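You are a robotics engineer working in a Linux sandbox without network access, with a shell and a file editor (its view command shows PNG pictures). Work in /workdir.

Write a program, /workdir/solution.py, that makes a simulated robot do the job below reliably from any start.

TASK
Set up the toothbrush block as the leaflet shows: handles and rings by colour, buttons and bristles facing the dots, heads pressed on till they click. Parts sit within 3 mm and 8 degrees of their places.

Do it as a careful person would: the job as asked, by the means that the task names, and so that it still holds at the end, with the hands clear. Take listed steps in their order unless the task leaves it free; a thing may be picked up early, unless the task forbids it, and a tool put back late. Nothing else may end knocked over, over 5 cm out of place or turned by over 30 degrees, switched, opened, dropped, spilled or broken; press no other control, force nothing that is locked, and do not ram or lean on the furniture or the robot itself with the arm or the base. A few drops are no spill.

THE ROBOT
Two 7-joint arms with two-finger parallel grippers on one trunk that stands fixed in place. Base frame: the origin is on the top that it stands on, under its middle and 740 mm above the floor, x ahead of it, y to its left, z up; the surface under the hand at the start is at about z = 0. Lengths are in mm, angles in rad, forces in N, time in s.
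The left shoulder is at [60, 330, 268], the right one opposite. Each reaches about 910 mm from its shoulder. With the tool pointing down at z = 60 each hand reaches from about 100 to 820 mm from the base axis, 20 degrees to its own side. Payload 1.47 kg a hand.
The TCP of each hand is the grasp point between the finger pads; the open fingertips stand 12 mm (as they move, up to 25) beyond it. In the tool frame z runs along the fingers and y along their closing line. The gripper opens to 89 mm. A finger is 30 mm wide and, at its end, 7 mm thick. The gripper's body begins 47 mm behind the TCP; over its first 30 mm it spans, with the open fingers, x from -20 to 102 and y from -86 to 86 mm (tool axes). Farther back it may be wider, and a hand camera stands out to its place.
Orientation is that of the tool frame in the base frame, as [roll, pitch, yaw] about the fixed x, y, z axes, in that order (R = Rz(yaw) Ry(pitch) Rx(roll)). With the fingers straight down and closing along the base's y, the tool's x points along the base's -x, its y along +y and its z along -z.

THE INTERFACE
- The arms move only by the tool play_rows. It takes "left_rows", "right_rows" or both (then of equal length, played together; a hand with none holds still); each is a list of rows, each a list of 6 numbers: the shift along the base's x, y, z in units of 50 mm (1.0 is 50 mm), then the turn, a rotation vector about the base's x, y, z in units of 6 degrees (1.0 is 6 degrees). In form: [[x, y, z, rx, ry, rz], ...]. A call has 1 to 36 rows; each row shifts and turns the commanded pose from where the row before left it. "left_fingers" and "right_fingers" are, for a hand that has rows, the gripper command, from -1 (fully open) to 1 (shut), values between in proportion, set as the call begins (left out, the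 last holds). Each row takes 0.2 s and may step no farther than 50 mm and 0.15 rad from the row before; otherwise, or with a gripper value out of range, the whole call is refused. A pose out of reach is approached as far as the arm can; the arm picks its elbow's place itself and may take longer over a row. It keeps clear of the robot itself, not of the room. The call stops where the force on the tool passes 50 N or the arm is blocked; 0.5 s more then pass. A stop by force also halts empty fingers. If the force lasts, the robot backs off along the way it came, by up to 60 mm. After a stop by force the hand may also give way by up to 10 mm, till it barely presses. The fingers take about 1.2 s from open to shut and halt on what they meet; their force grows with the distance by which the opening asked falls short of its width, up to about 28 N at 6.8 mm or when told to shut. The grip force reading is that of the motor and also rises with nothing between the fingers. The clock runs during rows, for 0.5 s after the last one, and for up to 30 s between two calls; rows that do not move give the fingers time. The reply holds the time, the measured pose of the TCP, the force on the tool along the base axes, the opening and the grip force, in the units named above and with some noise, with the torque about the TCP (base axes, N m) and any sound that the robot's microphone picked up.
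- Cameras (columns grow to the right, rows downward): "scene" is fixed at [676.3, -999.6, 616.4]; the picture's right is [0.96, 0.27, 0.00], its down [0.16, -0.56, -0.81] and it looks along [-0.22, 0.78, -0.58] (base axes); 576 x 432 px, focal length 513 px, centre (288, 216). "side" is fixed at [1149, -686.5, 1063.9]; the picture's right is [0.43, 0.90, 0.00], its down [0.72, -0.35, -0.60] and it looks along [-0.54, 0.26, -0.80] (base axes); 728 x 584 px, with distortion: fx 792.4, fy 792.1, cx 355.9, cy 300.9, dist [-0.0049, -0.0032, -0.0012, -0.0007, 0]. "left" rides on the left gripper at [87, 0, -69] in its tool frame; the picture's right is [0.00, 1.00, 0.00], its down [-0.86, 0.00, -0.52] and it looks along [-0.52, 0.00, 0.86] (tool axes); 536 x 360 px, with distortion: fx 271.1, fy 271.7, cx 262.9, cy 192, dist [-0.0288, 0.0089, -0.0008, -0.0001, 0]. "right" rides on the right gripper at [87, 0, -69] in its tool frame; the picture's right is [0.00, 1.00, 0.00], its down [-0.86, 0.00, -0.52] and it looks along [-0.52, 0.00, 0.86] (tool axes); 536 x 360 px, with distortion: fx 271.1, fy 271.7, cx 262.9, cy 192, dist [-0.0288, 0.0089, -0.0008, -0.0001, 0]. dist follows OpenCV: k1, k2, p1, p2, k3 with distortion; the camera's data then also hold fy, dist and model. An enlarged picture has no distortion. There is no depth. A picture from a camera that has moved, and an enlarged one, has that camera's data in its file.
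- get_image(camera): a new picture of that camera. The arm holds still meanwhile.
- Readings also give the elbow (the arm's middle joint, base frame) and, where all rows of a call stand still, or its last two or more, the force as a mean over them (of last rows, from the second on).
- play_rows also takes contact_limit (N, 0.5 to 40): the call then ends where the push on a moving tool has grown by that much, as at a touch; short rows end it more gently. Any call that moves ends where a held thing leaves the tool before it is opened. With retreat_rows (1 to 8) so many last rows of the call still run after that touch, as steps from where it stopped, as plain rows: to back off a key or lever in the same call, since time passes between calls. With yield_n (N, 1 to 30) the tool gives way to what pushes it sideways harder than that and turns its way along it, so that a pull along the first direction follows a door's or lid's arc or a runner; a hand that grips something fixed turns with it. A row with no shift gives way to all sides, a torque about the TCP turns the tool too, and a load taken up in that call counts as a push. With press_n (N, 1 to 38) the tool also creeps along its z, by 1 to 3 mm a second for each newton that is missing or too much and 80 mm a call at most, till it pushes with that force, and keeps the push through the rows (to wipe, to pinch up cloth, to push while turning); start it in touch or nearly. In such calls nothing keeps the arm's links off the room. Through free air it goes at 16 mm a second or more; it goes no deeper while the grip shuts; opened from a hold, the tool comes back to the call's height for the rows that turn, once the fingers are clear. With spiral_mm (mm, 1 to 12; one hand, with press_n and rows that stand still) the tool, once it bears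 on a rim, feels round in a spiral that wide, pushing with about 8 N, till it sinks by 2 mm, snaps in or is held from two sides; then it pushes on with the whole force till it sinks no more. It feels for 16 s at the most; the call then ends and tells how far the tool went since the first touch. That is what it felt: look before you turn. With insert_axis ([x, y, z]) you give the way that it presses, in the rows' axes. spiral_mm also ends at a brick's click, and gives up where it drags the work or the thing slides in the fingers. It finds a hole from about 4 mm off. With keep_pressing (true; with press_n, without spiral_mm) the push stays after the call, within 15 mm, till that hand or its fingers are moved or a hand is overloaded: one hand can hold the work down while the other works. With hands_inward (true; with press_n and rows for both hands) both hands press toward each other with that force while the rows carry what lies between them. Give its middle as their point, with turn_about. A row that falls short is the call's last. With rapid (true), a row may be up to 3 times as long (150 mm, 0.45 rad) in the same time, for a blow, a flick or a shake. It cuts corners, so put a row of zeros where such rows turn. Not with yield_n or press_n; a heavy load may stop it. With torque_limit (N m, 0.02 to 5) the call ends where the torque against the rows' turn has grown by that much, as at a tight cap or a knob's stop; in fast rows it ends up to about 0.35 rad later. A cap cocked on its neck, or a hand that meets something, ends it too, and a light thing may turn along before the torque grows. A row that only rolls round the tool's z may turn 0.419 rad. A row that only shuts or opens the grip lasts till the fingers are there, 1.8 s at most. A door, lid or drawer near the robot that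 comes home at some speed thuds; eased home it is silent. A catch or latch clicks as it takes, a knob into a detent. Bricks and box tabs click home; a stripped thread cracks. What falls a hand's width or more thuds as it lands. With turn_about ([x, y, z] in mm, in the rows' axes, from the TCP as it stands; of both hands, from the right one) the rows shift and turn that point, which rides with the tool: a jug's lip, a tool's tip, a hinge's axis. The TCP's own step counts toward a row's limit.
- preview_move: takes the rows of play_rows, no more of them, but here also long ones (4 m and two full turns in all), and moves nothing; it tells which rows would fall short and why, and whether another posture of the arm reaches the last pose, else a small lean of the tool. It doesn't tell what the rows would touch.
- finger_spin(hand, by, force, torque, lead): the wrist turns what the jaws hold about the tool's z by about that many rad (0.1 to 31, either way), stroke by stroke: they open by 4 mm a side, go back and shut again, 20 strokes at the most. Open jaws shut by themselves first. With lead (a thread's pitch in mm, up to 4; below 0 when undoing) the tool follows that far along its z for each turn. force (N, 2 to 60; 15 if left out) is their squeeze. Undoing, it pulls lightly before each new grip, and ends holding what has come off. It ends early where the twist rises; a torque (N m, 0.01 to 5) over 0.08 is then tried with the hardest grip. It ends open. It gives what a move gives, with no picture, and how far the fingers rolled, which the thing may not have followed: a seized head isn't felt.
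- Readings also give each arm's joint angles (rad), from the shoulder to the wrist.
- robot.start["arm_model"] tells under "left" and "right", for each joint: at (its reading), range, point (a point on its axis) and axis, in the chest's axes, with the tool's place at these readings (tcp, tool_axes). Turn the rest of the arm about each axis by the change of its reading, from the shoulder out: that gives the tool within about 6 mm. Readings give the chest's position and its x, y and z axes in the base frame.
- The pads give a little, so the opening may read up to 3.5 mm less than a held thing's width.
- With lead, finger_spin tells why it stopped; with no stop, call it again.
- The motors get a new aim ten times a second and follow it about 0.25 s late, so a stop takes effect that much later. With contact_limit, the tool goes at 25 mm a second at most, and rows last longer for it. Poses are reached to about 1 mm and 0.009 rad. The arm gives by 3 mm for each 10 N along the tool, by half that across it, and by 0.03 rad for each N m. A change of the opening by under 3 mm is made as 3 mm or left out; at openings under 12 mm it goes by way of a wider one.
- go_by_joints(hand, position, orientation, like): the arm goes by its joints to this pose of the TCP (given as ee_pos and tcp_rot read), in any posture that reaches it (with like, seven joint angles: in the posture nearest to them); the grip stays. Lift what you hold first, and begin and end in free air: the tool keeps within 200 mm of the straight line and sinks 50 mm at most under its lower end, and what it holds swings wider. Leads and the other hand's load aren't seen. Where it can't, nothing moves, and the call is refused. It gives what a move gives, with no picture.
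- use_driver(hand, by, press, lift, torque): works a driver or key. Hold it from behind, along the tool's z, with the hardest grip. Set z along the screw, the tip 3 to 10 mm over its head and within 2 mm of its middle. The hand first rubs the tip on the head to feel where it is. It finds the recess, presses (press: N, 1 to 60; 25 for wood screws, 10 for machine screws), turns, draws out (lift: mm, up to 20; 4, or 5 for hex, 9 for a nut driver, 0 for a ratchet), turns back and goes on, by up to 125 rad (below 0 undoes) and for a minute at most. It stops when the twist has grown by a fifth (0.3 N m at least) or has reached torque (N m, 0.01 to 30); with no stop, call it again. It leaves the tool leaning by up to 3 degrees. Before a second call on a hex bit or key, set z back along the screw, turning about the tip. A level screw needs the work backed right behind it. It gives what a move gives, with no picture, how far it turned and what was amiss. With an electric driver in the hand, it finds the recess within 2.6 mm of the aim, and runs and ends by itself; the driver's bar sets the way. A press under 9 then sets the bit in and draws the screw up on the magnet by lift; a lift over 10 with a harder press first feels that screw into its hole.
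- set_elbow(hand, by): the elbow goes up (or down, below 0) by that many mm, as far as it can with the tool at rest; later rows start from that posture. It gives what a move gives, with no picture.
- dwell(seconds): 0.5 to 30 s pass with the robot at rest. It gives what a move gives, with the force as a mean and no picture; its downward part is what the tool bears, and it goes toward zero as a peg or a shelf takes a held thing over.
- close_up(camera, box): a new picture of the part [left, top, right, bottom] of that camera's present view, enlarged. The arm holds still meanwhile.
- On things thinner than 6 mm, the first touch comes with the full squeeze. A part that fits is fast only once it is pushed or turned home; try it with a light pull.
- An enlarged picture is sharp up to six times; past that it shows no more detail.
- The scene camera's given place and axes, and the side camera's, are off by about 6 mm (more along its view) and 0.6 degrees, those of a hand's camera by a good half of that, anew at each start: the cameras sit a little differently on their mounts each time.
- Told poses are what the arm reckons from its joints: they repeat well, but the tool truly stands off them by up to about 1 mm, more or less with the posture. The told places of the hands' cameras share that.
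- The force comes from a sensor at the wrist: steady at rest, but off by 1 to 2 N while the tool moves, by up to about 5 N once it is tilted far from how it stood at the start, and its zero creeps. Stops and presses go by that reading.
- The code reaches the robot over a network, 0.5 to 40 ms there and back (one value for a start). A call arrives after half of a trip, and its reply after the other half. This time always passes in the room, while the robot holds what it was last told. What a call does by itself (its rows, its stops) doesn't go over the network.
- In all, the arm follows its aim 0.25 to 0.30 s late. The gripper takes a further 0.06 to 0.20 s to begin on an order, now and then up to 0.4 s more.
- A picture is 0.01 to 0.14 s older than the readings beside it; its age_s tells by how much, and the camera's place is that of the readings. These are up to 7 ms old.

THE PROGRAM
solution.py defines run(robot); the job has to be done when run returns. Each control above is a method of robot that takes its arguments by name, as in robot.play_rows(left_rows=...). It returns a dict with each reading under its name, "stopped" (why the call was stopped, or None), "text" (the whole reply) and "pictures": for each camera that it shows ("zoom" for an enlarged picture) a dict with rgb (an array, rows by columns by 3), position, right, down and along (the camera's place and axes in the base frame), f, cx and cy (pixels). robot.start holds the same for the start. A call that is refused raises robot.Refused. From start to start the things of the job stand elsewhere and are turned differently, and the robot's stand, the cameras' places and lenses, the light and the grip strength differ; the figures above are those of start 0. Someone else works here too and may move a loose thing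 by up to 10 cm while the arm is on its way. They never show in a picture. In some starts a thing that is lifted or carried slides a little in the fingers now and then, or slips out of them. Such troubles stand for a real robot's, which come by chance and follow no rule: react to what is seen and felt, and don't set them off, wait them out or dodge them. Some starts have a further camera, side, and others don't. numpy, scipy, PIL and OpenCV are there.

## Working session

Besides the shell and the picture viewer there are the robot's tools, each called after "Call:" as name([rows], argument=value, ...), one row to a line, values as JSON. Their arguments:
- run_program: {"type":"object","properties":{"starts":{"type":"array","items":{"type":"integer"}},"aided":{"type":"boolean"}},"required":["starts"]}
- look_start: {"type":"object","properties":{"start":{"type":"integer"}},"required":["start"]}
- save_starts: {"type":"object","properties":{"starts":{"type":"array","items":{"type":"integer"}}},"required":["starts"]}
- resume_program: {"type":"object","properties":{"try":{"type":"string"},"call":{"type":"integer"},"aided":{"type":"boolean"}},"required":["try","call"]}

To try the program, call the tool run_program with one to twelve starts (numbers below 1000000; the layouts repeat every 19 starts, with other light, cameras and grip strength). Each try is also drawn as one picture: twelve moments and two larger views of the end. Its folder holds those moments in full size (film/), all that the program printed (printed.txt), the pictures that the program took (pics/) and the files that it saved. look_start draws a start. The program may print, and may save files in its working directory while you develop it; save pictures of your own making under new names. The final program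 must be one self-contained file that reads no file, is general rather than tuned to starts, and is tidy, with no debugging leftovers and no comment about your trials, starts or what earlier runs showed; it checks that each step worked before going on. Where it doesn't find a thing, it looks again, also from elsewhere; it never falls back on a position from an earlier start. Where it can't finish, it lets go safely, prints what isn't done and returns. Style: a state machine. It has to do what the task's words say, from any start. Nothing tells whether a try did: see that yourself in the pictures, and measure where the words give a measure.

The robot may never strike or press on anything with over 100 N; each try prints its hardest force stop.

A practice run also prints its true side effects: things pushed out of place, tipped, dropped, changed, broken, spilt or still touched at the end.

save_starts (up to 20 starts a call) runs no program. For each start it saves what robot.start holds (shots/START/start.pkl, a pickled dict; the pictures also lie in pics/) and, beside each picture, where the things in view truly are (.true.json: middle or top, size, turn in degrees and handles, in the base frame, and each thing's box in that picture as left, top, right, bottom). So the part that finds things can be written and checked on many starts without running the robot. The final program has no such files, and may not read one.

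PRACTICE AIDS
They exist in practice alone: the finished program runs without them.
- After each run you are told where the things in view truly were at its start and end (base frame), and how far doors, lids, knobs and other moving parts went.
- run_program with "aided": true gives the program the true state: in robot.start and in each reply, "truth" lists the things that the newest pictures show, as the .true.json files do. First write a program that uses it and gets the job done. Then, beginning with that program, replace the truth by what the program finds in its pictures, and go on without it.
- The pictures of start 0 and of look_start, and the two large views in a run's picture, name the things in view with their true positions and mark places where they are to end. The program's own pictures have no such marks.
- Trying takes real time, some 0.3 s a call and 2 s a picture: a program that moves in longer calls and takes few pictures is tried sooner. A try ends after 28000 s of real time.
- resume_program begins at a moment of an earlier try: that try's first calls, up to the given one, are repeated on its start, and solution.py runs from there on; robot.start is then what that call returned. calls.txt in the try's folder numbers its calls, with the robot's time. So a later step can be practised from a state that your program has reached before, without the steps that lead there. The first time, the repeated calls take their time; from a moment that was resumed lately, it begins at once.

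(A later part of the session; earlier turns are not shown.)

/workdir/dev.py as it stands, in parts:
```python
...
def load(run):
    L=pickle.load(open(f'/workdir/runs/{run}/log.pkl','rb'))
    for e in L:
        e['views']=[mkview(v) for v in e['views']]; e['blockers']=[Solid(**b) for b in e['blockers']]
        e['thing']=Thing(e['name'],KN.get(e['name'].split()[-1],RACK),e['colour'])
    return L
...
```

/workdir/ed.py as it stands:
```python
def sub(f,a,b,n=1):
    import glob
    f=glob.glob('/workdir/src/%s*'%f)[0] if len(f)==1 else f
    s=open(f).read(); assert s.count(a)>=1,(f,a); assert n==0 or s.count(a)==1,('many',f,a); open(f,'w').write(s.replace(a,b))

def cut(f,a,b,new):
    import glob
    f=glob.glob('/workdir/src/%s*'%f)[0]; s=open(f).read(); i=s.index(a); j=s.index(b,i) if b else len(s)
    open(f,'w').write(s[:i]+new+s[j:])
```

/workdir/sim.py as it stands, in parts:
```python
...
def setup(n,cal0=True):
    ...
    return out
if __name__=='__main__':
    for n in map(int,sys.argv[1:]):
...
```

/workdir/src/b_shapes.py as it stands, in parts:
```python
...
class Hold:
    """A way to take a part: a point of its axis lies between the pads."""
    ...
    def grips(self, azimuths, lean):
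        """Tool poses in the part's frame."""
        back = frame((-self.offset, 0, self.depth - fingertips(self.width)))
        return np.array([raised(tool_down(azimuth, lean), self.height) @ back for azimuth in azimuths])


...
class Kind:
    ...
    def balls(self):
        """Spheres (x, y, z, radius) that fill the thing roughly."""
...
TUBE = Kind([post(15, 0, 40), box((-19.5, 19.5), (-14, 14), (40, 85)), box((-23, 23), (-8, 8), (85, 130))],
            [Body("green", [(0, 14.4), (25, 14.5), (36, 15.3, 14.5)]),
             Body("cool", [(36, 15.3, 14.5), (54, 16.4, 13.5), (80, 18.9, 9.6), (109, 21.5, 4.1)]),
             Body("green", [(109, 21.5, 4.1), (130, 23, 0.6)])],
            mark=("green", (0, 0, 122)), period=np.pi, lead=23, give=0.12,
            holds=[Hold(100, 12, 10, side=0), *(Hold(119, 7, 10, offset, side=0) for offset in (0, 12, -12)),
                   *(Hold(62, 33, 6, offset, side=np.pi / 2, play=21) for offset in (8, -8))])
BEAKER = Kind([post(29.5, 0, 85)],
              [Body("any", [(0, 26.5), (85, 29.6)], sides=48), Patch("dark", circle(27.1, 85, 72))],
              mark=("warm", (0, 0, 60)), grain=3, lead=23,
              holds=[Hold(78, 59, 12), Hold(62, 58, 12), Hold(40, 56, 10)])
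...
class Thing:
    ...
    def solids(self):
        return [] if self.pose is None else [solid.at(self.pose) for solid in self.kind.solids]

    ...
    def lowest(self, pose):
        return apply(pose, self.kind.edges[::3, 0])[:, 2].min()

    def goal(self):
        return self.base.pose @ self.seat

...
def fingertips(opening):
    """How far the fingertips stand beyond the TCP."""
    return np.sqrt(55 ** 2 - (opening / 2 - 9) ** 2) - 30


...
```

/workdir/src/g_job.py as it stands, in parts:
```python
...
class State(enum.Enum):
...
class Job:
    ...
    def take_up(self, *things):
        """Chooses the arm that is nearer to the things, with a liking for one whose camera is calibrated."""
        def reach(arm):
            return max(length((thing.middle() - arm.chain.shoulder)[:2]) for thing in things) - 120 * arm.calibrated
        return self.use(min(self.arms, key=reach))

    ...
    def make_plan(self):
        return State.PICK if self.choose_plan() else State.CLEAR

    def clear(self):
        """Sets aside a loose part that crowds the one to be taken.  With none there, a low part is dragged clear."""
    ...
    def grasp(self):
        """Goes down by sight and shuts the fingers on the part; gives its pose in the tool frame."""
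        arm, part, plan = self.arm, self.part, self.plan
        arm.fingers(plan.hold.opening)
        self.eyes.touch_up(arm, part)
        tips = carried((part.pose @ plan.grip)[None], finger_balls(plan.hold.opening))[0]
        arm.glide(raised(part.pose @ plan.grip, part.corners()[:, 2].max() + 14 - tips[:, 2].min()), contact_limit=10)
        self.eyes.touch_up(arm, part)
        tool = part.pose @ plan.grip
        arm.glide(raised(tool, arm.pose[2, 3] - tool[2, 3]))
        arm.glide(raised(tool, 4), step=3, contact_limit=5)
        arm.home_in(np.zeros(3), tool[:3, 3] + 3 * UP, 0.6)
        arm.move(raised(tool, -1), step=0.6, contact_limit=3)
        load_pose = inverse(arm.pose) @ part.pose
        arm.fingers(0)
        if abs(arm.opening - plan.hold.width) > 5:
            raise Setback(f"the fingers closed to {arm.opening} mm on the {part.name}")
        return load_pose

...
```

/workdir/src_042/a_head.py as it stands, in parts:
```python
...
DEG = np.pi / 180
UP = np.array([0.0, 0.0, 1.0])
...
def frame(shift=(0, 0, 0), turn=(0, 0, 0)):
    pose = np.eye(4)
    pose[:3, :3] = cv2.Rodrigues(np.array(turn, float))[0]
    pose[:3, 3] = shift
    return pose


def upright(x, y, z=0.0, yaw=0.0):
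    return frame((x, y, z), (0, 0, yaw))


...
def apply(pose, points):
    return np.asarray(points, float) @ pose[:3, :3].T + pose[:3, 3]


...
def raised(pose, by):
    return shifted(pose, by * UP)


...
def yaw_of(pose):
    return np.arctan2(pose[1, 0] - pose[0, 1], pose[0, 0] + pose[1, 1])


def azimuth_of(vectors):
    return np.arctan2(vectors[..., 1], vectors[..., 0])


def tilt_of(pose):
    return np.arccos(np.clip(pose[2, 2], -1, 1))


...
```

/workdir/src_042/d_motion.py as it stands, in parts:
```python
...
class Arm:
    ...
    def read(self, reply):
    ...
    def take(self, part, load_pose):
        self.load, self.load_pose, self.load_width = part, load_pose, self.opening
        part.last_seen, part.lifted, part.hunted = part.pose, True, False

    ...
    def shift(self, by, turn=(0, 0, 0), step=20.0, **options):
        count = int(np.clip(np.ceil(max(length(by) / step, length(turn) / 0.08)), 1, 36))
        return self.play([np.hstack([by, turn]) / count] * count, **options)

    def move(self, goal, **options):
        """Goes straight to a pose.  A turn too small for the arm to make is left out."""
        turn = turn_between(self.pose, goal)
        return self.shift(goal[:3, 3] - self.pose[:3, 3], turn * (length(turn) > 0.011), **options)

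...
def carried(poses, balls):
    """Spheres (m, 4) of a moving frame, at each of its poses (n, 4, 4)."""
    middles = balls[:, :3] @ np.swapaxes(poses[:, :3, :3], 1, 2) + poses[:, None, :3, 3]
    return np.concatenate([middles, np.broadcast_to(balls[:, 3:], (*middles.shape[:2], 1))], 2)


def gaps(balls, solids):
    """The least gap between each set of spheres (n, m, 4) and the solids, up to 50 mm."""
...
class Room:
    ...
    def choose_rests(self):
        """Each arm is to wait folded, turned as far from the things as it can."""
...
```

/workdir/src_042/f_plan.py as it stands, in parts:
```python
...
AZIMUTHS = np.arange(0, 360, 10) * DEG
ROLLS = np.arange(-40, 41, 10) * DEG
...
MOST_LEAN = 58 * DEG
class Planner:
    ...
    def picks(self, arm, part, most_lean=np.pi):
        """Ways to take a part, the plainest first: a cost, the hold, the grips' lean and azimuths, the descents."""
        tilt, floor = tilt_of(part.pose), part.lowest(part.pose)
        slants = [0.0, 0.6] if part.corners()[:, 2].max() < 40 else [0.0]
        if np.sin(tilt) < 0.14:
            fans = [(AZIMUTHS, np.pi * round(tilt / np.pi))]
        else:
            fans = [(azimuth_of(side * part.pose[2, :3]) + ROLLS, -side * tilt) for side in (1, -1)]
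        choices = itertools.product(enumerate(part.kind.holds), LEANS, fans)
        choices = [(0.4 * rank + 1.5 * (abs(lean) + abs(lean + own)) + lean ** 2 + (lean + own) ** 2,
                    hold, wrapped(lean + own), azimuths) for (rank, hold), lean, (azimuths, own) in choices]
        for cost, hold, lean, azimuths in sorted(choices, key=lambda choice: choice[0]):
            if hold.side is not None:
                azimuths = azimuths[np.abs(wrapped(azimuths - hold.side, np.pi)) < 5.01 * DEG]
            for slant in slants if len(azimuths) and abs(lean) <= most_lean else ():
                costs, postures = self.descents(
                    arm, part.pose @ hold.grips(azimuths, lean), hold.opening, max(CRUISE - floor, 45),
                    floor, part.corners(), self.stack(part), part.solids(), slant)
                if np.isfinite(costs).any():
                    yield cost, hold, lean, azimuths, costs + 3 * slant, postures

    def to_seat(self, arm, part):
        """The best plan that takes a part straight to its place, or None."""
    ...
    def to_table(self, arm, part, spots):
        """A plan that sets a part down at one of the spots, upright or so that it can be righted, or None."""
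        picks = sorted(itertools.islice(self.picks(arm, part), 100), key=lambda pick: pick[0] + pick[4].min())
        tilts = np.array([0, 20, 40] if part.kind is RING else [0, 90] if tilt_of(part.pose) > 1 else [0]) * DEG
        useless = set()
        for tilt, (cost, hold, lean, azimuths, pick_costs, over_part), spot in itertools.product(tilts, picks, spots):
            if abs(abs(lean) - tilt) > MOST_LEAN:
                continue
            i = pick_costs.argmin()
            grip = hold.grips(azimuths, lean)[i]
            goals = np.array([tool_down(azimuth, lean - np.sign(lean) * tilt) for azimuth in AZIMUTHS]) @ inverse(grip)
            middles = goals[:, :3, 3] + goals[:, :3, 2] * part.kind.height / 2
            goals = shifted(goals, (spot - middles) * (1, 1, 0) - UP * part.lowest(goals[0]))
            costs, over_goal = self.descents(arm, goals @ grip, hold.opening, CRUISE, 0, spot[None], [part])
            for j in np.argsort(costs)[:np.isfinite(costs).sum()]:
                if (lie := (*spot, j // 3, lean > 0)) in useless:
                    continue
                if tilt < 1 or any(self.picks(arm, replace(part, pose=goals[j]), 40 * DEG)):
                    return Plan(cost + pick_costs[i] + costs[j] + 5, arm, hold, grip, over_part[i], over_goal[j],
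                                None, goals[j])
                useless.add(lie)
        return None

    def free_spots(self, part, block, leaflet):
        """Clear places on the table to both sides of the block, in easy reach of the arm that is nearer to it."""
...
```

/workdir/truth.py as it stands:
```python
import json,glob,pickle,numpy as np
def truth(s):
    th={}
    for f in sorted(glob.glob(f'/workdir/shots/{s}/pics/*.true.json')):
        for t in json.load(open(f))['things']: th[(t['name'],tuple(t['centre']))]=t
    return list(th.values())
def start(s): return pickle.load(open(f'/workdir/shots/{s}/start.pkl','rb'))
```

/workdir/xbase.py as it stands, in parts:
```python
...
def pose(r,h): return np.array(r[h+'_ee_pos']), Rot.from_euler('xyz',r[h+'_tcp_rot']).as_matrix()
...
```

```bash
cd /workdir && for r in 126 127 128 129; do echo == $r; grep -E "confirm block" runs/042_start$r/printed.txt | tail -1;  awk '/DROP: tube/{f=1} f' runs/042_start$r/printed.txt | grep -E "plan |DROP" | head -4 | cut -c1-200; done; cat dev.py | head -50
```

```text
== 126
  [605] #1859 confirm block 1 p0.74 s0.92 sh0.62 d 0.1 -0.7 0.0 @352.7 -176.3 15.0 y-110.2 t0.0
DROP: tube travel [ 315. -127.  184.]
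  plan right 13.5 (62, 33, 6, 8, 1.5707963267948966, 21) lean 96 [ 1.1 -0.8  0.   2.7 -0.1  1.4  1. ] [ 1.2 -0.6  0.   2.6 -0.1  1.2 -0.9] RELAY [153. -30.  14.]
  plan right 12.7 (62, 33, 6, 8, 1.5707963267948966, 21) lean 61 [ 0.7 -1.1  0.   3.   0.7  1.1  1.4] [ 0.7 -0.8  0.   2.8  0.6  1.2  1.4] RELAY [143. -36.  14.]
  plan right 13.1 (62, 33, 6, 8, 1.5707963267948966, 21) lean 86 [ 0.9 -0.6  0.   2.6  0.3  1.2  1.7] [ 1.1 -0.7  0.   2.7  0.1  1.1  1.8] RELAY [135. -44.  15.]
== 127
  [348] #1332 confirm block 1 p0.88 s0.97 sh0.48 d 0.2 -0.2 0.0 @331.9 -217.1 15.0 y-44.2 t0.0
DROP: tube travel [389. -88. 233.]
  plan right 0.8 (78, 59, 12, 0, None, 9) lean 0 [0.1 0.5 0.  1.3 0.  1.4 0.1] [ 0.2 -0.5  0.   2.4  0.   1.2  0. ] 
DROP: beaker lineup [ 395. -278.   57.]
  plan right 1.1 (22, 27, 9, 0, None, 9) lean 0 [ 0.5 -0.8  0.   2.6  0.   1.2 -0.1] [ 0.5 -0.7  0.   2.5  0.   1.3  0.8] 
== 128
  [401] #1288 confirm block 1 p0.70 s0.92 sh0.69 d 0.3 -0.5 -0.0 @322.2 -157.4 15.0 y-164.2 t0.0
DROP: tube travel [ 255. -141.  180.]
  plan right 0.8 (78, 59, 12, 0, None, 9) lean 0 [ 0.   0.   0.   1.9 -0.   1.2  0. ] [ 0.7 -0.9  0.   2.6 -0.   1.4 -0.1] 
DROP: beaker lineup [ 238. -181.   65.]
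== 129
  [437] #1470 confirm block 1 p0.71 s0.88 sh0.59 d -0.5 1.4 -0.0 @411.5 294.5 15.0 y125.3 t0.0
DROP: tube travel [518. 294. 204.]
  plan left 12.7 (62, 33, 6, 8, 1.5707963267948966, 21) lean 61 [-0.4  0.6  0.   1.2  0.4  1.8  1. ] [-0.4  0.3  0.   1.7  0.5  1.4  1. ] RELAY [576. 373.  14.]
  plan left 12.7 (62, 33, 6, 8, 1.5707963267948966, 21) lean 61 [-0.4  0.5  0.   1.4  0.5  1.6  1.1] [-0.4  0.3  0.   1.7  0.5  1.4  1. ] RELAY [576. 373.  14.]
  plan left 12.7 (62, 33, 6, 8, 1.5707963267948966, 21) lean 61 [-0.4  0.5  0.   1.4  0.5  1.6  1.1] [-0.4  0.3  0.   1.7  0.5  1.4  1. ] RELAY [576. 373.  14.]
import glob,time,sys,os
for _f in sorted(glob.glob('/workdir/src/[a-y]_*.py')): exec(compile(open(_f).read(),_f,'exec'))
from truth import *
from rect import hcat,vcat,rect
KN={'block':BLOCK,'handle':HANDLE,'ring':RING,'head':HEAD,'cover':COVER,'tube':TUBE,'beaker':BEAKER,'leaflet':LEAFLET}
def tthing(t):
    k=KN[t['name'].split()[-1]]; c=t['name'].split()[0]
    P=upright(*t['centre'][:2],t['centre'][2]-t['size'][2]/2,t['yaw']*DEG)
    if k is HEAD: P=P@frame((0,1,0))
    return Thing(t['name'],k,c,pose=P)
def draw(view,items,txt='',sc=1):
    im=cv2.resize(view.rgb,None,fx=sc,fy=sc,interpolation=cv2.INTER_AREA if sc<1 else cv2.INTER_CUBIC)
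    for th,P,*bl in items:
        o=Outline(th,P,view,bl[0] if bl else ())
        for p,b in zip(o.pixels,o.bounding): cv2.circle(im,tuple((((p+.5)*sc-.5)*8).round().astype(int).tolist()),5,(255,0,0) if b else (0,0,255),-1,cv2.LINE_AA,3)
    cv2.putText(im,txt,(2,12),0,.42,(255,255,255),3); cv2.putText(im,txt,(2,12),0,.42,(0,0,0),1)
    return im
def perr(P,Q): return (P[:3,3]-Q[:3,3]).round(1).tolist(), round(float(wrapped(yaw_of(P)-yaw_of(Q))/DEG),1)
def mkview(d):
    v=View.__new__(View); v.__dict__.update(d); v.rgb=d['rgb'] if 'rgb' in d else cv2.imdecode(d['jpg'],1); v.fingers=[Solid(**f) for f in d['fingers']]; return v
def load(run):
    L=pickle.load(open(f'/workdir/runs/{run}/log.pkl','rb'))
    for e in L:
        e['views']=[mkview(v) for v in e['views']]; e['blockers']=[Solid(**b) for b in e['blockers']]
        e['thing']=Thing(e['name'],KN.get(e['name'].split()[-1],RACK),e['colour'])
    return L
def show(L,idx,out='pics/m.png',cols=3,key='out',sc=1):
    ims=[draw(v,[(L[i]['thing'],L[i][key],L[i]['blockers'])],f"{i} {L[i]['name']}",sc) for i in idx for v in L[i]['views']]
    vcat([hcat(ims[i:i+cols]) for i in range(0,len(ims),cols)],out)
def finals(L): return [i for i,e in enumerate(L) if len(e['views'])>1 and (i+1==len(L) or len(L[i+1]['views'])==1)]
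def crop(e,v,P,c,r,px=380,txt=''):
    p=v.project(apply(P,c)); R=r*v.scale(apply(P,c)); sc=px/2/R
    M=np.array([[sc,0,px/2-p[0]*sc],[0,sc,px/2-p[1]*sc]]); im=cv2.warpAffine(v.rgb,M,(px,px),flags=cv2.INTER_CUBIC)
    o=Outline(e['thing'],P,v,())
    for q,b in zip(o.pixels,o.bounding): cv2.circle(im,tuple((((q-p)*sc+px/2)*8).round().astype(int).tolist()),6,(255,0,0) if b else (0,0,255),-1,cv2.LINE_AA,3)
    cv2.putText(im,txt,(2,12),0,.42,(0,0,0),1); return im
def wides(run):
    out=[]
    for f in sorted(glob.glob(f'/workdir/runs/{run}/pics/*.png')):
        if f.endswith(('left.png','right.png')):
            d=json.load(open(f[:-4]+'.json')); d['rgb']=cv2.imread(f)[...,::-1]; v=View(d,opening=89); v.file=f; out.append(v)
    return out
def picfiles(run):
    """call number -> picture file"""
    fs=sorted(glob.glob(f'/workdir/runs/{run}/pics/*.png'),key=lambda f:int(f.split('/')[-1].split('_')[0])); fs=[f for f in fs if '/000_' not in f]
    cs=[int(l.split()[0]) for l in open(f'/workdir/runs/{run}/calls.txt') if l.split()[-1] in('close_up','get_image')]
    assert len(fs)==len(cs),(len(fs),len(cs)); return dict(zip(cs,fs))
def fview(f,mount=np.eye(4),opening=89):
    d=json.load(open(f[:-4]+'.json')); d['rgb']=cv2.imread(f)[...,::-1]; return View(d,mount,opening)
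def mount_of(run,bp,calls):
```

```bash
cd /workdir && cat > t61.py <<'E'
exec(open('sim.py').read().split("if __name__")[0])
def lie(x,y,az,z=0):
    P=frame((x,y,z+11.9),(0,0,az+np.pi/2))@frame(turn=(96*DEG,0,0))@frame(-UP*65); return P
def natural(P):
    if tilt_of(P)<1: return P
    m=apply(P,UP*65); return lie(m[0],m[1],azimuth_of(P[:3,2]))
if __name__=='__main__':
  job=setup(126%19); P=job.parts
  job.block.pose=upright(352.7,-176.3,0,-110.2*DEG)
  for p in P[:8]: p.pose=p.goal(); p.done=True
  tube=P[8]; job.room.choose_rests(); arm=job.arms[1]
  for az in range(0,360,30):
    tube.pose=lie(185,-87,az*DEG)
    L=[(round(l/DEG),h.height,h.offset) for c,h,l,a,cs,po in job.planner.picks(arm,tube,MOST_LEAN)]
    spots=job.planner.free_spots(tube,job.block,job.leaflet)
    p=job.planner.to_table(arm,tube,spots)
    print(az,round(tube.lowest(tube.pose),1),L,p and (round(tilt_of(p.goal)/DEG),round(azimuth_of(p.goal[:3,2])/DEG)),p and [(round(l/DEG),h.height,h.offset) for c,h,l,a,cs,po in job.planner.picks(arm,replace(tube,pose=p.goal),40*DEG)][:3])
E
python3 t61.py
```

```text
0 -0.3 [] (90, 180) [(-35, 62, -8), (-35, 62, -8)]
30 -0.3 [] (90, 20) [(-35, 62, -8), (-35, 62, -8)]
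60 -0.3 [] (90, -70) [(-35, 62, -8), (-35, 62, -8)]
90 -0.3 [] (90, -70) [(-35, 62, -8), (-35, 62, -8)]
120 -0.3 [(-51, 62, -8), (-51, 62, -8)] (0, -47) [(0, 100, 0), (0, 119, 0), (12, 100, 0)]
150 -0.3 [] (90, -60) [(-35, 62, -8), (-35, 62, -8)]
180 -0.3 [(-51, 62, -8), (-51, 62, -8), (-41, 62, -8), (-41, 62, -8)] (0, -47) [(0, 100, 0), (0, 119, 0), (12, 100, 0)]
210 -0.3 [] (90, 20) [(-35, 62, -8), (-35, 62, -8)]
240 -0.3 [] (90, -60) [(-35, 62, -8), (-35, 62, -8)]
270 -0.3 [] (90, -70) [(-35, 62, -8), (-35, 62, -8)]
300 -0.3 [(-51, 62, -8), (-51, 62, -8), (-41, 62, -8), (-41, 62, -8)] (0, -47) [(0, 100, 0), (0, 119, 0), (12, 100, 0)]
330 -0.3 [] (90, -40) [(-35, 62, -8), (-35, 62, -8)]
```

```bash
cd /workdir && cat > t62.py <<'E'
from dev import *
for run in ('042_start127','042_start128','042_start129','042_start126'):
    L=pickle.load(open(f'runs/{run}/log.pkl','rb'))
    for i,e in enumerate(L):
        if e['name']=='tube' and e['by']=='measure' and len(e['views'])>1 and tilt_of(e['out'])>1:
            P=e['out']; print(run,i,apply(P,UP*65).round(1),'tilt %.1f az %.0f roll %.1f low %.1f'%(tilt_of(P)/DEG,azimuth_of(P[:3,2])/DEG,np.arcsin(P[2,0])/DEG,Thing('t',TUBE).lowest(P)))
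E
python3 t62.py; awk '/DROP: tube/{f=1} f' runs/042_start129/printed.txt | grep -E "plan |measure tube 2|^[A-Z]+:|TOUCH|force" | head -30 | cut -c1-200
```

```text
042_start127 312 [ 346.7 -220.7   41.9] tilt 96.0 az -92 roll -12.2 low 29.5
042_start127 314 [ 346.6 -220.5   41.8] tilt 96.0 az -92 roll -12.2 low 29.4
042_start127 316 [ 346.7 -220.8   41.8] tilt 96.0 az -92 roll 12.2 low 29.5
042_start127 318 [ 346.6 -220.7   41.6] tilt 96.0 az -92 roll 12.2 low 29.3
042_start127 320 [ 346.6 -220.6   41.8] tilt 96.0 az -92 roll 12.3 low 29.5
042_start127 322 [ 346.6 -220.7   41.6] tilt 96.0 az -92 roll -12.3 low 29.3
042_start127 324 [ 346.8 -220.7   41.8] tilt 96.0 az -92 roll -12.3 low 29.4
042_start127 326 [ 346.7 -220.6   41.7] tilt 96.0 az -91 roll 12.2 low 29.3
042_start128 377 [ 123.8 -198.4   12.1] tilt 95.9 az 168 roll -12.7 low -0.3
042_start128 379 [ 124.1 -198.2   12.2] tilt 95.9 az 168 roll -12.7 low -0.2
042_start128 381 [ 123.9 -198.4   12.3] tilt 95.9 az 168 roll -12.6 low -0.1
042_start128 383 [ 124.  -198.3   11.9] tilt 95.9 az 168 roll 12.7 low -0.5
042_start128 385 [ 124.1 -198.5   11.7] tilt 95.9 az 168 roll -12.6 low -0.6
042_start128 387 [ 123.8 -198.4   11.7] tilt 95.9 az 168 roll 12.5 low -0.7
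042_start128 389 [ 124.1 -198.4   11.9] tilt 95.9 az 168 roll -12.6 low -0.5
042_start128 391 [ 124.3 -198.4   11.9] tilt 95.9 az 168 roll -12.6 low -0.5
042_start129 339 [572.  436.   11.7] tilt 96.0 az 76 roll 12.5 low -0.6
042_start129 344 [577.7 441.2  11.3] tilt 96.0 az 93 roll 12.4 low -1.0
042_start129 349 [578.1 440.   11.6] tilt 95.9 az 91 roll -13.0 low -0.8
042_start129 354 [577.3 441.   11.9] tilt 96.0 az 92 roll -12.4 low -0.5
042_start129 359 [573.1 440.6  11.8] tilt 95.9 az 90 roll 12.9 low -0.6
042_start129 364 [575.5 441.3  11. ] tilt 98.2 az 89 roll -4.9 low -0.7
DROP: tube travel [518. 294. 204.]
PLACE: the tube is not where it was expected
  [339] #1153 measure tube 2 p0.89 s0.89 sh1.00 d 0.1 0.2 -0.5 @572.0 436.0 11.7 y178.4 t96.0
  plan left 12.7 (62, 33, 6, 8, 1.5707963267948966, 21) lean 61 [-0.4  0.6  0.   1.2  0.4  1.8  1. ] [-0.4  0.3  0.   1.7  0.5  1.4  1. ] RELAY [576. 373.  14.]
    #1175 set_down {'contact_limit': 3} [575.6, 438.0, 35.2] F [1.0, 0.7, 0.4] w 32.0 stopped in row 12 (left hand): TOUCH 
  [344] #1183 measure tube 2 p0.89 s0.89 sh1.00 d 0.1 -1.8 -0.2 @577.7 441.2 11.3 y-164.9 t96.0
  plan left 12.7 (62, 33, 6, 8, 1.5707963267948966, 21) lean 61 [-0.4  0.5  0.   1.4  0.5  1.6  1.1] [-0.4  0.3  0.   1.7  0.5  1.4  1. ] RELAY [576. 373.  14.]
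    #1203 set_down {'contact_limit': 3} [576.5, 437.7, 33.7] F [1.5, 0.4, 2.0] w 32.0 stopped in row 15 (left hand): TOUCH 
  [349] #1211 measure tube 2 p0.89 s0.91 sh1.00 d -0.1 -1.9 -0.6 @578.1 440.0 11.6 y14.4 t95.9
  plan left 12.7 (62, 33, 6, 8, 1.5707963267948966, 21) lean 61 [-0.4  0.5  0.   1.4  0.5  1.6  1.1] [-0.4  0.3  0.   1.7  0.5  1.4  1. ] RELAY [576. 373.  14.]
    #1221 move {'contact_limit': 3} [580.7, 439.6, 32.0] F [0.9, -0.1, 2.0] w 53.6 stopped in row 7 (left hand): TOUCH 
    #1230 set_down {'contact_limit': 3} [574.9, 437.6, 34.7] F [1.4, 0.9, 0.4] w 32.0 stopped in row 14 (left hand): TOUCH 
  [354] #1238 measure tube 2 p0.89 s0.90 sh1.00 d 0.1 -1.7 -0.4 @577.3 441.0 11.9 y14.3 t96.0
  plan left 12.7 (62, 33, 6, 8, 1.5707963267948966, 21) lean 61 [-0.4  0.5  0.   1.4  0.5  1.6  1.1] [-0.4  0.3  0.   1.7  0.5  1.4  1. ] RELAY [576. 373.  14.]
    #1251 move {'contact_limit': 3} [580.7, 440.7, 32.1] F [0.7, 0.6, 2.3] w 53.6 stopped in row 8 (left hand): TOUCH 
    #1260 set_down {'contact_limit': 3} [575.8, 437.1, 35.2] F [1.5, 0.7, 0.9] w 32.0 stopped in row 13 (left hand): TOUCH 
  [359] #1268 measure tube 2 p0.87 s0.92 sh1.00 d -1.3 -1.7 -0.2 @573.1 440.6 11.8 y-12.5 t95.9
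  plan left 12.7 (62, 33, 6, 8, 1.5707963267948966, 21) lean 61 [-0.5  0.3  0.   1.8  0.7  1.3  0.8] [-0.4  0.3  0.   1.7  0.5  1.4  1. ] RELAY [576. 373.  14.]
    #1282 move {'contact_limit': 3} [570.2, 440.2, 32.0] F [1.4, 0.1, 1.5] w 53.6 stopped in row 8 (left hand): TOUCH 
    #1291 set_down {'contact_limit': 3} [576.6, 437.5, 35.3] F [1.6, 0.3, 0.6] w 32.0 stopped in row 13 (left hand): TOUCH 
  [364] #1299 measure tube 2 p0.86 s0.92 sh1.00 d -1.4 -1.5 -0.0 @575.5 441.3 11.0 y173.5 t98.2
  plan left 9.3 (62, 33, 6, -8, 1.5707963267948966, 21) lean 53 [-0.5  0.5  0.   1.5  0.7  1.6 -2.3] [-0.3  0.3  0.   1.8  0.4  2.   0.4] 
    #1324 insert {'contact_limit': 4} [413.5, 323.2, 74.8] F [0.9, -0.1, 2.0] w 32.0 stopped in row 29 (left hand): TOUCH 
  [372] #1333 measure tube 2 p0.48 s0.94 sh0.85 d 0.1 -0.3 -1.2 @398.4 311.7 72.0 y-60.5 t0.1
  plan left 1.0 (78, 59, 12, 0, None, 9) lean 0 [ 1.3 -0.   0.   2.   0.   1.2  0. ] [-0.1 -0.6  0.   2.5  0.   1.3  1.9] 
DROP: beaker over [387. 372. 185.]
PLACE: the beaker is not where it was expected
  plan left 6.5 (62, 58, 12, 0, None, 9) lean 46 [ 0.3 -0.9  0.   2.8 -0.5  1.2  0.8] [-0.7 -0.4  0.   2.5  0.7  1.5  0.9] 
    #1447 insert {'contact_limit': 4} [359.5, 370.3, 96.6] F [1.0, 0.0, 0.9] w 58.0 stopped in row 9 (left hand): TOUCH 
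    #1459 insert {'contact_limit': 4} [360.3, 369.4, 76.7] F [0.7, 0.8, 1.8] w 58.0 stopped in row 28 (left hand): TOUCH 
```

```bash
cd /workdir && cat > e.py <<'E'
from ed import *
sub('f',"""            fans = [(AZIMUTHS, np.pi * round(tilt / np.pi))]
        else:
            fans = [(azimuth_of(side * part.pose[2, :3]) + ROLLS, -side * tilt) for side in (1, -1)]
""","""            fans, askew = [(AZIMUTHS, np.pi * round(tilt / np.pi))], 5 * DEG
        else:
            fans, askew = [(azimuth_of(side * part.pose[2, :3]) + ROLLS, -side * tilt) for side in (1, -1)], 15 * DEG
""")
sub('f',"< 5.01 * DEG]","< askew]")
sub('b',"""for offset in (8, -8))])
BEAKER""","""for offset in (8, -8)),
                   Hold(38, 30, 8, play=14), Hold(15, 28, 8, play=14)])
BEAKER""")
sub('g',"""        arm.move(raised(tool, -1), step=0.6, contact_limit=3)
""","""        growth = fingertips(plan.hold.width) - fingertips(plan.hold.opening)
        if arm.move(raised(tool, -1), step=0.6, contact_limit=3) and growth > 1:
            arm.shift(growth * UP)
""")
E
python3 e.py && cat > t63.py <<'E'
src=open('t61.py').read(); exec(src[:src.rindex("if __name__")])
rng=np.random.default_rng(int(sys.argv[1]))
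for n in range(int(sys.argv[1])%2,19,2):
  for rep in range(2):
    job=setup(n); P=job.parts; tube=P[8]
    if tube.pose is None: continue
    for p in P[:8]: p.pose=p.goal(); p.done=True
    a,b=tube.pose[:3,3],tube.goal()[:3,3]
    while True:
        m=a+(b-a)*rng.uniform(0,1.1)+rng.normal(0,50,3); tube.pose=lie(m[0],m[1],rng.uniform(0,6.28))
        if gaps(carried(tube.pose[None],TUBE.balls()),job.room.solids(job.arms[0],[tube]))[0]>-2: break
    job.room.choose_rests(); t=time.time(); out=''
    job.eyes.measure=lambda arm,t:t.pose
    try:
      for k in range(6):
        job.part=tube; job.take_up(tube,job.block); s=job.make_plan()
        if s is State.CLEAR: s=job.clear()
        if s is State.DRAG: out+='DRAG'; break
        p=job.plan; out+='%s%s%d/%.0f/%.1f'%('' if job.part is tube else '*',p.arm.name[0],p.hold.height,180-tilt_of(p.grip)/DEG,p.cost)
        job.part.pose=natural(p.goal)
        if p.base: out+=' ok'; break
        out+='>' if tilt_of(p.goal)<1 else '_'
    except Setback as e: out+=str(e)
    print(n,m[:2].round(),out,'%ds'%(time.time()-t),flush=True)
E
(OMP_NUM_THREADS=1 timeout 560 python3 t63.py 0 > s1.txt 2>&1 & OMP_NUM_THREADS=1 timeout 560 python3 t63.py 1 > s2.txt 2>&1; wait; cat s1.txt s2.txt)
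```

```text
0 [ 505. -228.] DRAG 0s
0 [ 517. -147.] l62/61/13.3_r62/51/10.2 ok 14s
2 [391. -92.] r62/96/13.4_r62/51/10.1 ok 8s
2 [231. -85.] r62/51/10.8 ok 1s
4 [253. 399.] l62/51/10.6 ok 21s
4 [399. 301.] l62/51/10.7 ok 20s
6 [ 445. -160.] r15/84/15.2_r62/51/10.2 ok 8s
6 [224. -97.] r15/96/18.1_r62/51/10.8 ok 8s
8 [ 310. -102.] r62/51/10.6 ok 0s
8 [ 215. -162.] r62/96/13.2_r62/51/10.6 ok 9s
10 [ 472. -212.] r62/51/11.1 ok 9s
10 [ 413. -106.] r62/84/12.5_r62/51/10.5 ok 12s
12 [ 259. -123.] r62/84/12.3_r62/84/12.2_r62/84/12.2_r62/84/12.2_r62/84/12.2_r62/84/12.2_ 49s
12 [102. -94.] r62/96/14.1_r62/51/11.3 ok 13s
14 [ 145. -169.] r62/61/13.4_r62/51/10.7 ok 11s
14 [  51. -136.] r62/84/13.8_r62/51/12.3 ok 8s
16 [ 318. -119.] r15/96/16.8_r62/51/10.6 ok 5s
16 [416. -62.] r62/84/12.9_l62/51/10.4 ok 14s
18 [239. -87.] r62/51/10.4 ok 1s
18 [167. -39.] r62/51/10.3 ok 1s
1 [227. 228.] l62/84/12.5_l62/84/12.1_l62/84/12.1_l62/84/12.1_l62/84/12.1_l62/84/12.1_ 128s
1 [204. 339.] l15/108/15.4_l62/51/10.4 ok 18s
3 [265. 380.] l62/84/13.3_l62/51/12.6 ok 22s
3 [239. 376.] l62/84/12.5_l62/84/12.1_l62/84/12.1_l62/84/12.1_l62/84/12.1_l62/84/12.1_ 71s
5 [ 332. -140.] r62/84/12.2_r62/51/10.3 ok 14s
5 [ 307. -115.] r62/51/10.5 ok 6s
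7 [389. 487.] l62/51/10.2 ok 9s
7 [304. 490.] l62/51/10.8 ok 9s
9 [645. 303.] l62/84/12.1_l62/41/9.9 ok 25s
9 [570. 209.] l62/84/12.2_l62/51/9.9 ok 22s
11 [133. -68.] r62/96/14.4_r62/51/10.1 ok 14s
11 [157.  40.] r62/72/13.2_r62/51/10.4 ok 12s
13 [170. 137.] r62/84/12.2_l62/51/10.3 ok 15s
13 [164. -47.] r62/84/13.1_r62/51/10.6 ok 14s
15 [551. 354.] l62/84/12.1_l62/51/10.3 ok 27s
15 [684. 363.] l62/84/12.2_l62/51/10.1 ok 26s
17 [ 191. -149.] r62/51/10.6 ok 6s
17 [ 61. -62.] r15/108/17.4_r62/51/10.4 ok 10s
```

```bash
cd /workdir && cat > t64.py <<'E'
src=open('t61.py').read(); exec(src[:src.rindex("if __name__")])
for n,m in ((12,(259,-123)),(1,(227,228)),(3,(239,376))):
  for az in (0,2,4):
    job=setup(n); P=job.parts; tube=P[8]
    for p in P[:8]: p.pose=p.goal(); p.done=True
    tube.pose=lie(*m,az); job.room.choose_rests()
    job.part=tube; job.take_up(tube,job.block); s=job.make_plan(); p=job.plan
    if not p or p.base: continue
    f=lambda pose:[(round(l/DEG),h.height,h.offset,round(cs.min(),1)) for c,h,l,a,cs,po in job.planner.picks(p.arm,replace(tube,pose=pose),MOST_LEAN)]
    print(n,az,p.goal[:3,3].round(),round(azimuth_of(p.goal[:3,2])/DEG),f(p.goal),'|',f(natural(p.goal)))
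E
python3 t64.py
```

```text
12 0 [ 250. -148.   14.] 110 [(-35, 62, -8, np.float64(7.3))] | []
12 4 [ 278. -129.   14.] 140 [(45, 62, 8, np.float64(4.2)), (45, 62, 8, np.float64(6.9)), (55, 62, 8, np.float64(3.1)), (55, 62, 8, np.float64(4.9)), (-45, 62, -8, np.float64(4.4)), (-45, 62, -8, np.float64(6.2)), (-35, 62, -8, np.float64(8.3)), (-55, 62, -8, np.float64(4.6)), (-55, 62, -8, np.float64(6.4))] | [(-51, 62, -8, np.float64(4.2))]
1 0 [274. 287.  15.] 30 [(45, 62, 8, np.float64(3.2)), (55, 62, 8, np.float64(0.4)), (55, 62, 8, np.float64(2.2)), (-45, 62, -8, np.float64(3.4)), (-35, 62, -8, np.float64(3.4)), (-55, 62, -8, np.float64(3.0)), (-55, 62, -8, np.float64(4.8)), (-55, 38, 0, np.float64(3.0)), (-55, 38, 0, np.float64(4.8)), (55, 38, 0, np.float64(1.5)), (55, 38, 0, np.float64(3.3)), (-55, 15, 0, np.float64(3.3)), (-55, 15, 0, np.float64(5.1)), (55, 15, 0, np.float64(1.7)), (55, 15, 0, np.float64(3.5))] | []
1 2 [326.  20.  15.] -70 [(45, 62, 8, np.float64(3.2)), (45, 62, 8, np.float64(5.0)), (55, 62, 8, np.float64(0.4)), (55, 62, 8, np.float64(2.2)), (-45, 62, -8, np.float64(2.3)), (-45, 62, -8, np.float64(4.1)), (-35, 62, -8, np.float64(2.6)), (-35, 62, -8, np.float64(4.4)), (-55, 62, -8, np.float64(1.9)), (-55, 62, -8, np.float64(3.7)), (-55, 38, 0, np.float64(1.9)), (-55, 38, 0, np.float64(3.7)), (55, 38, 0, np.float64(1.5)), (55, 38, 0, np.float64(3.3)), (-55, 15, 0, np.float64(1.8)), (-55, 15, 0, np.float64(3.6)), (55, 15, 0, np.float64(1.5)), (55, 15, 0, np.float64(3.3))] | [(-51, 62, -8, np.float64(2.3)), (-51, 62, -8, np.float64(4.1)), (-41, 62, -8, np.float64(2.6)), (-41, 62, -8, np.float64(4.4)), (-51, 15, 0, np.float64(2.3)), (-51, 15, 0, np.float64(4.1)), (-41, 15, 0, np.float64(2.6)), (-41, 15, 0, np.float64(4.4))]
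3 0 [277. 396.  14.] 60 [(45, 62, 8, np.float64(3.5)), (45, 62, 8, np.float64(5.3)), (55, 62, 8, np.float64(0.7)), (55, 62, 8, np.float64(2.5)), (-45, 62, -8, np.float64(3.6)), (-45, 62, -8, np.float64(5.4)), (-35, 62, -8, np.float64(3.7)), (-35, 62, -8, np.float64(5.5)), (-55, 62, -8, np.float64(3.2)), (-55, 62, -8, np.float64(5.0)), (-55, 38, 0, np.float64(4.1)), (-55, 38, 0, np.float64(5.9)), (55, 38, 0, np.float64(2.5)), (55, 38, 0, np.float64(4.3))] | []
3 4 [342. 508.  14.] -120 [(55, 62, 8, np.float64(5.0)), (55, 62, 8, np.float64(6.8)), (-45, 62, -8, np.float64(3.1)), (-45, 62, -8, np.float64(4.9)), (-35, 62, -8, np.float64(6.4)), (-55, 62, -8, np.float64(2.4)), (-55, 62, -8, np.float64(4.4))] | []
```

```bash
cd /workdir && cat > e.py <<'E'
from ed import *
sub('f',"""                if tilt < 1 or any(self.picks(arm, replace(part, pose=goals[j]), 40 * DEG)):
""","""                roughly = [replace(part, pose=pose) for pose in goals.take([j - 1, j + 1], 0, mode="wrap")]
                if tilt < 1 or all(any(self.picks(arm, laid, 40 * DEG)) for laid in roughly):
""")
E
python3 e.py; sed -i 's/@frame(-UP\*65); return P/@frame(-UP*65); return spun(P,12.5*DEG)/' t61.py
(OMP_NUM_THREADS=1 timeout 570 python3 t63.py 0 > s1.txt 2>&1 & OMP_NUM_THREADS=1 timeout 570 python3 t63.py 1 > s2.txt 2>&1; wait; cat s1.txt s2.txt)
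```

```text
0 [ 505. -228.] DRAG 0s
0 [ 517. -147.] l38/84/14.7_r62/84/12.2_r62/51/9.5 ok 24s
2 [391. -92.] r62/96/13.4_r62/51/9.2 ok 10s
2 [231. -85.] r62/51/9.9 ok 1s
4 [253. 399.] l62/51/9.7 ok 25s
4 [399. 301.] l62/51/9.7 ok 20s
6 [ 445. -160.] r15/84/15.7_r62/51/9.9 ok 11s
6 [224. -97.] r15/96/18.1_r62/51/9.9 ok 13s
8 [ 310. -102.] r62/41/13.3 ok 1s
8 [ 215. -162.] r62/96/13.2_r62/41/13.4 ok 11s
10 [ 472. -212.] r62/51/10.2 ok 11s
10 [ 413. -106.] r62/84/12.5_r62/51/9.6 ok 14s
12 [ 259. -123.] r62/84/13.8_r62/61/12.0_r62/51/9.9 ok 32s
12 [102. -94.] r62/96/14.3_r62/51/9.9 ok 8s
14 [ 145. -169.] r62/72/13.2_r62/84/12.1_r62/51/9.8 ok 19s
14 [  51. -136.] r62/84/14.3_r62/51/9.7 ok 5s
16 [ 318. -119.] r15/96/16.7_r62/51/9.5 ok 11s
16 [416. -62.] r62/84/12.9_r62/51/9.6 ok 11s
18 [239. -87.] r62/51/9.5 ok 1s
18 [167. -39.] r62/51/9.4 ok 1s
1 [227. 228.] l62/61/12.1_l62/61/12.0_l62/61/12.0_l62/61/12.0_l62/61/12.0_l62/61/12.0_ 153s
1 [204. 339.] l15/108/15.4_l62/51/9.5 ok 25s
3 [265. 380.] l15/72/14.0_l62/61/12.0_l62/61/12.0_l62/61/12.0_l62/61/12.0_l62/61/12.0_ 98s
3 [239. 376.] l62/72/12.2_l62/61/12.0_l62/61/12.0_l62/61/12.0_l62/61/12.0_l62/61/12.0_ 91s
5 [ 332. -140.] r62/84/12.2_r62/51/9.4 ok 18s
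5 [ 307. -115.] r62/51/9.6 ok 7s
7 [389. 487.] l62/51/12.8 ok 10s
7 [304. 490.] l62/51/13.3 ok 10s
9 [645. 303.] l62/84/12.1_l62/41/8.4 ok 29s
9 [570. 209.] l62/84/12.2_l62/51/9.0 ok 30s
11 [133. -68.] r62/96/14.4_r62/51/12.6 ok 16s
11 [157.  40.] r62/84/13.9_r62/51/13.2 ok 12s
13 [170. 137.] r62/61/12.2_r62/51/9.3 ok 8s
13 [164. -47.] r62/84/13.1_r62/51/9.6 ok 14s
```

```bash
cd /workdir && cat > t64.py <<'E'
src=open('t61.py').read(); exec(src[:src.rindex("if __name__")])
for n,m in ((1,(227,228)),(3,(239,376))):
    job=setup(n); P=job.parts; tube=P[8]
    for p in P[:8]: p.pose=p.goal(); p.done=True
    tube.pose=lie(*m,0); job.room.choose_rests()
    job.part=tube; job.take_up(tube,job.block); s=job.make_plan(); p=job.plan
    print(n,'block',job.block.pose[:3,3].round(),round(yaw_of(job.block.pose)/DEG),'leaf',job.leaflet.pose[:3,3].round(),round(yaw_of(job.leaflet.pose)/DEG),apply(p.goal,UP*65).round(),round(azimuth_of(p.goal[:3,2])/DEG),p.arm.name, [s[:2].round().tolist() for s in job.planner.free_spots(tube,job.block,job.leaflet)])
    for pose in (p.goal,natural(p.goal)):
        tube.pose=pose
        for c,h,l,a,cs,po in job.planner.picks(p.arm,tube,MOST_LEAN):
            i=cs.argmin(); T=(pose@h.grips(a,l))[i]
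            print('  ',round(l/DEG),h.height,h.offset,cs.round(1),po[i].round(1),T[:3,2].round(2),'camz %.2f'%T[2,0])
        print('  --',job.planner.to_seat(p.arm,tube) is not None)
E
python3 t64.py
```

```text
1 block [262.  82.   0.] -129 leaf [558.  59.   0.] -92 [330. 320.  15.] 30 left [[330.0, 320.0], [333.0, 410.0], [348.0, -41.0], [345.0, -131.0]]
   45 62 8 [3.1 4.  inf] [-0.2 -0.   0.   2.2  0.2  1.7  0.3] [-0.61 -0.35 -0.71] camz -0.71
   55 62 8 [0.4 1.1 inf] [-0.2 -0.2  0.   2.3  0.2  1.6  0.3] [-0.5  -0.29 -0.82] camz -0.57
   55 62 8 [2.2 inf inf] [-0.2  0.1  0.   1.9  0.2  1.7  0.3] [-0.5  -0.29 -0.82] camz -0.57
   -45 62 -8 [inf 3.4 inf] [-0.1  0.   0.   2.1  0.2  1.8 -2.7] [-0.67 -0.25 -0.7 ] camz 0.70
   -35 62 -8 [inf 3.4 inf] [-0.2  0.2  0.   2.   0.2  1.9 -2.7] [-0.76 -0.32 -0.56] camz 0.81
   -55 62 -8 [3.  3.3 inf] [-0.2 -0.2  0.   2.3  0.2  1.6 -2.8] [-0.5  -0.29 -0.82] camz 0.57
   -55 62 -8 [4.8 inf inf] [-0.2  0.1  0.   1.9  0.2  1.7 -2.9] [-0.5  -0.29 -0.82] camz 0.57
   -55 38 0 [inf inf inf inf  3. inf inf inf inf] [-0.1 -0.2  0.   2.3  0.2  1.6 -2.8] [-0.5  -0.29 -0.82] camz 0.57
   -55 38 0 [inf inf inf inf 4.8 inf inf inf inf] [-0.2  0.1  0.   2.   0.2  1.6 -2.9] [-0.5  -0.29 -0.82] camz 0.57
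   55 38 0 [inf inf inf inf 1.5 inf inf inf inf] [-0.1 -0.2  0.   2.3  0.2  1.6  0.3] [-0.5  -0.29 -0.82] camz -0.57
   55 38 0 [inf inf inf inf 3.3 inf inf inf inf] [-0.2  0.1  0.   2.   0.2  1.6  0.3] [-0.5  -0.29 -0.82] camz -0.57
   -55 15 0 [inf inf inf inf  3. inf inf inf inf] [-0.1 -0.3  0.   2.4  0.2  1.6 -2.8] [-0.5  -0.29 -0.82] camz 0.57
   -55 15 0 [inf inf inf inf 4.8 inf inf inf inf] [-0.2  0.   0.   2.1  0.2  1.6 -2.9] [-0.5  -0.29 -0.82] camz 0.57
   55 15 0 [inf inf inf inf 1.5 inf inf inf inf] [-0.1 -0.3  0.   2.4  0.2  1.6  0.3] [-0.5  -0.29 -0.82] camz -0.57
   55 15 0 [inf inf inf inf 3.3 inf inf inf inf] [-0.2 -0.   0.   2.1  0.2  1.6  0.3] [-0.5  -0.29 -0.82] camz -0.57
  -- True
  -- False
3 block [319. 182.   0.] -112 leaf [554. 268.   0.] -88 [310. 452.  15.] 60 left [[310.0, 452.0], [248.0, 510.0], [367.0, 514.0], [372.0, 394.0]]
   45 62 8 [3.1 4.  inf] [-0.7 -0.   0.   2.1  0.3  1.7  0.3] [-0.35 -0.61 -0.71] camz -0.71
   45 62 8 [4.9 5.8 inf] [-0.8  0.3  0.   1.8  0.2  1.8  0.3] [-0.35 -0.61 -0.71] camz -0.71
   55 62 8 [0.4 1.1 inf] [-0.7 -0.2  0.   2.3  0.2  1.6  0.3] [-0.29 -0.5  -0.82] camz -0.57
   55 62 8 [2.2 2.9 inf] [-0.7  0.1  0.   1.9  0.2  1.7  0.3] [-0.29 -0.5  -0.82] camz -0.57
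   -45 62 -8 [inf 3.4 inf] [-0.6  0.   0.   2.1  0.2  1.8 -2.7] [-0.46 -0.55 -0.7 ] camz 0.70
   -45 62 -8 [inf 5.2 inf] [-0.7  0.4  0.   1.7  0.2  1.9 -2.7] [-0.46 -0.55 -0.7 ] camz 0.70
   -55 62 -8 [3.  3.3 inf] [-0.7 -0.2  0.   2.3  0.2  1.6 -2.8] [-0.29 -0.5  -0.82] camz 0.57
   -55 62 -8 [4.8 5.1 inf] [-0.7  0.1  0.   1.9  0.2  1.7 -2.9] [-0.29 -0.5  -0.82] camz 0.57
   -35 62 -8 [inf 3.4 inf] [-0.7  0.2  0.   2.   0.2  1.9 -2.7] [-0.5  -0.66 -0.56] camz 0.81
   -35 62 -8 [inf 5.2 inf] [-0.7  0.5  0.   1.6  0.2  2.  -2.7] [-0.5  -0.66 -0.56] camz 0.81
   -55 38 0 [inf inf inf inf  3. inf inf inf inf] [-0.6 -0.2  0.   2.3  0.2  1.6 -2.8] [-0.29 -0.5  -0.82] camz 0.57
   -55 38 0 [inf inf inf inf 4.8 inf inf inf inf] [-0.7  0.1  0.   2.   0.2  1.6 -2.9] [-0.29 -0.5  -0.82] camz 0.57
   55 38 0 [inf inf inf inf 1.5 inf inf inf inf] [-0.6 -0.2  0.   2.3  0.2  1.6  0.3] [-0.29 -0.5  -0.82] camz -0.57
   55 38 0 [inf inf inf inf 3.3 inf inf inf inf] [-0.7  0.1  0.   2.   0.2  1.6  0.3] [-0.29 -0.5  -0.82] camz -0.57
   -55 15 0 [inf inf inf inf  3. inf inf inf inf] [-0.6 -0.3  0.   2.4  0.2  1.6 -2.8] [-0.29 -0.5  -0.82] camz 0.57
   -55 15 0 [inf inf inf inf 4.8 inf inf inf inf] [-0.7  0.   0.   2.1  0.2  1.6 -2.8] [-0.29 -0.5  -0.82] camz 0.57
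   55 15 0 [inf inf inf inf 1.5 inf inf inf inf] [-0.6 -0.3  0.   2.4  0.2  1.6  0.4] [-0.29 -0.5  -0.82] camz -0.57
   55 15 0 [inf inf inf inf 3.3 inf inf inf inf] [-0.7  0.   0.   2.1  0.2  1.6  0.3] [-0.29 -0.5  -0.82] camz -0.57
  -- True
  -- False
```

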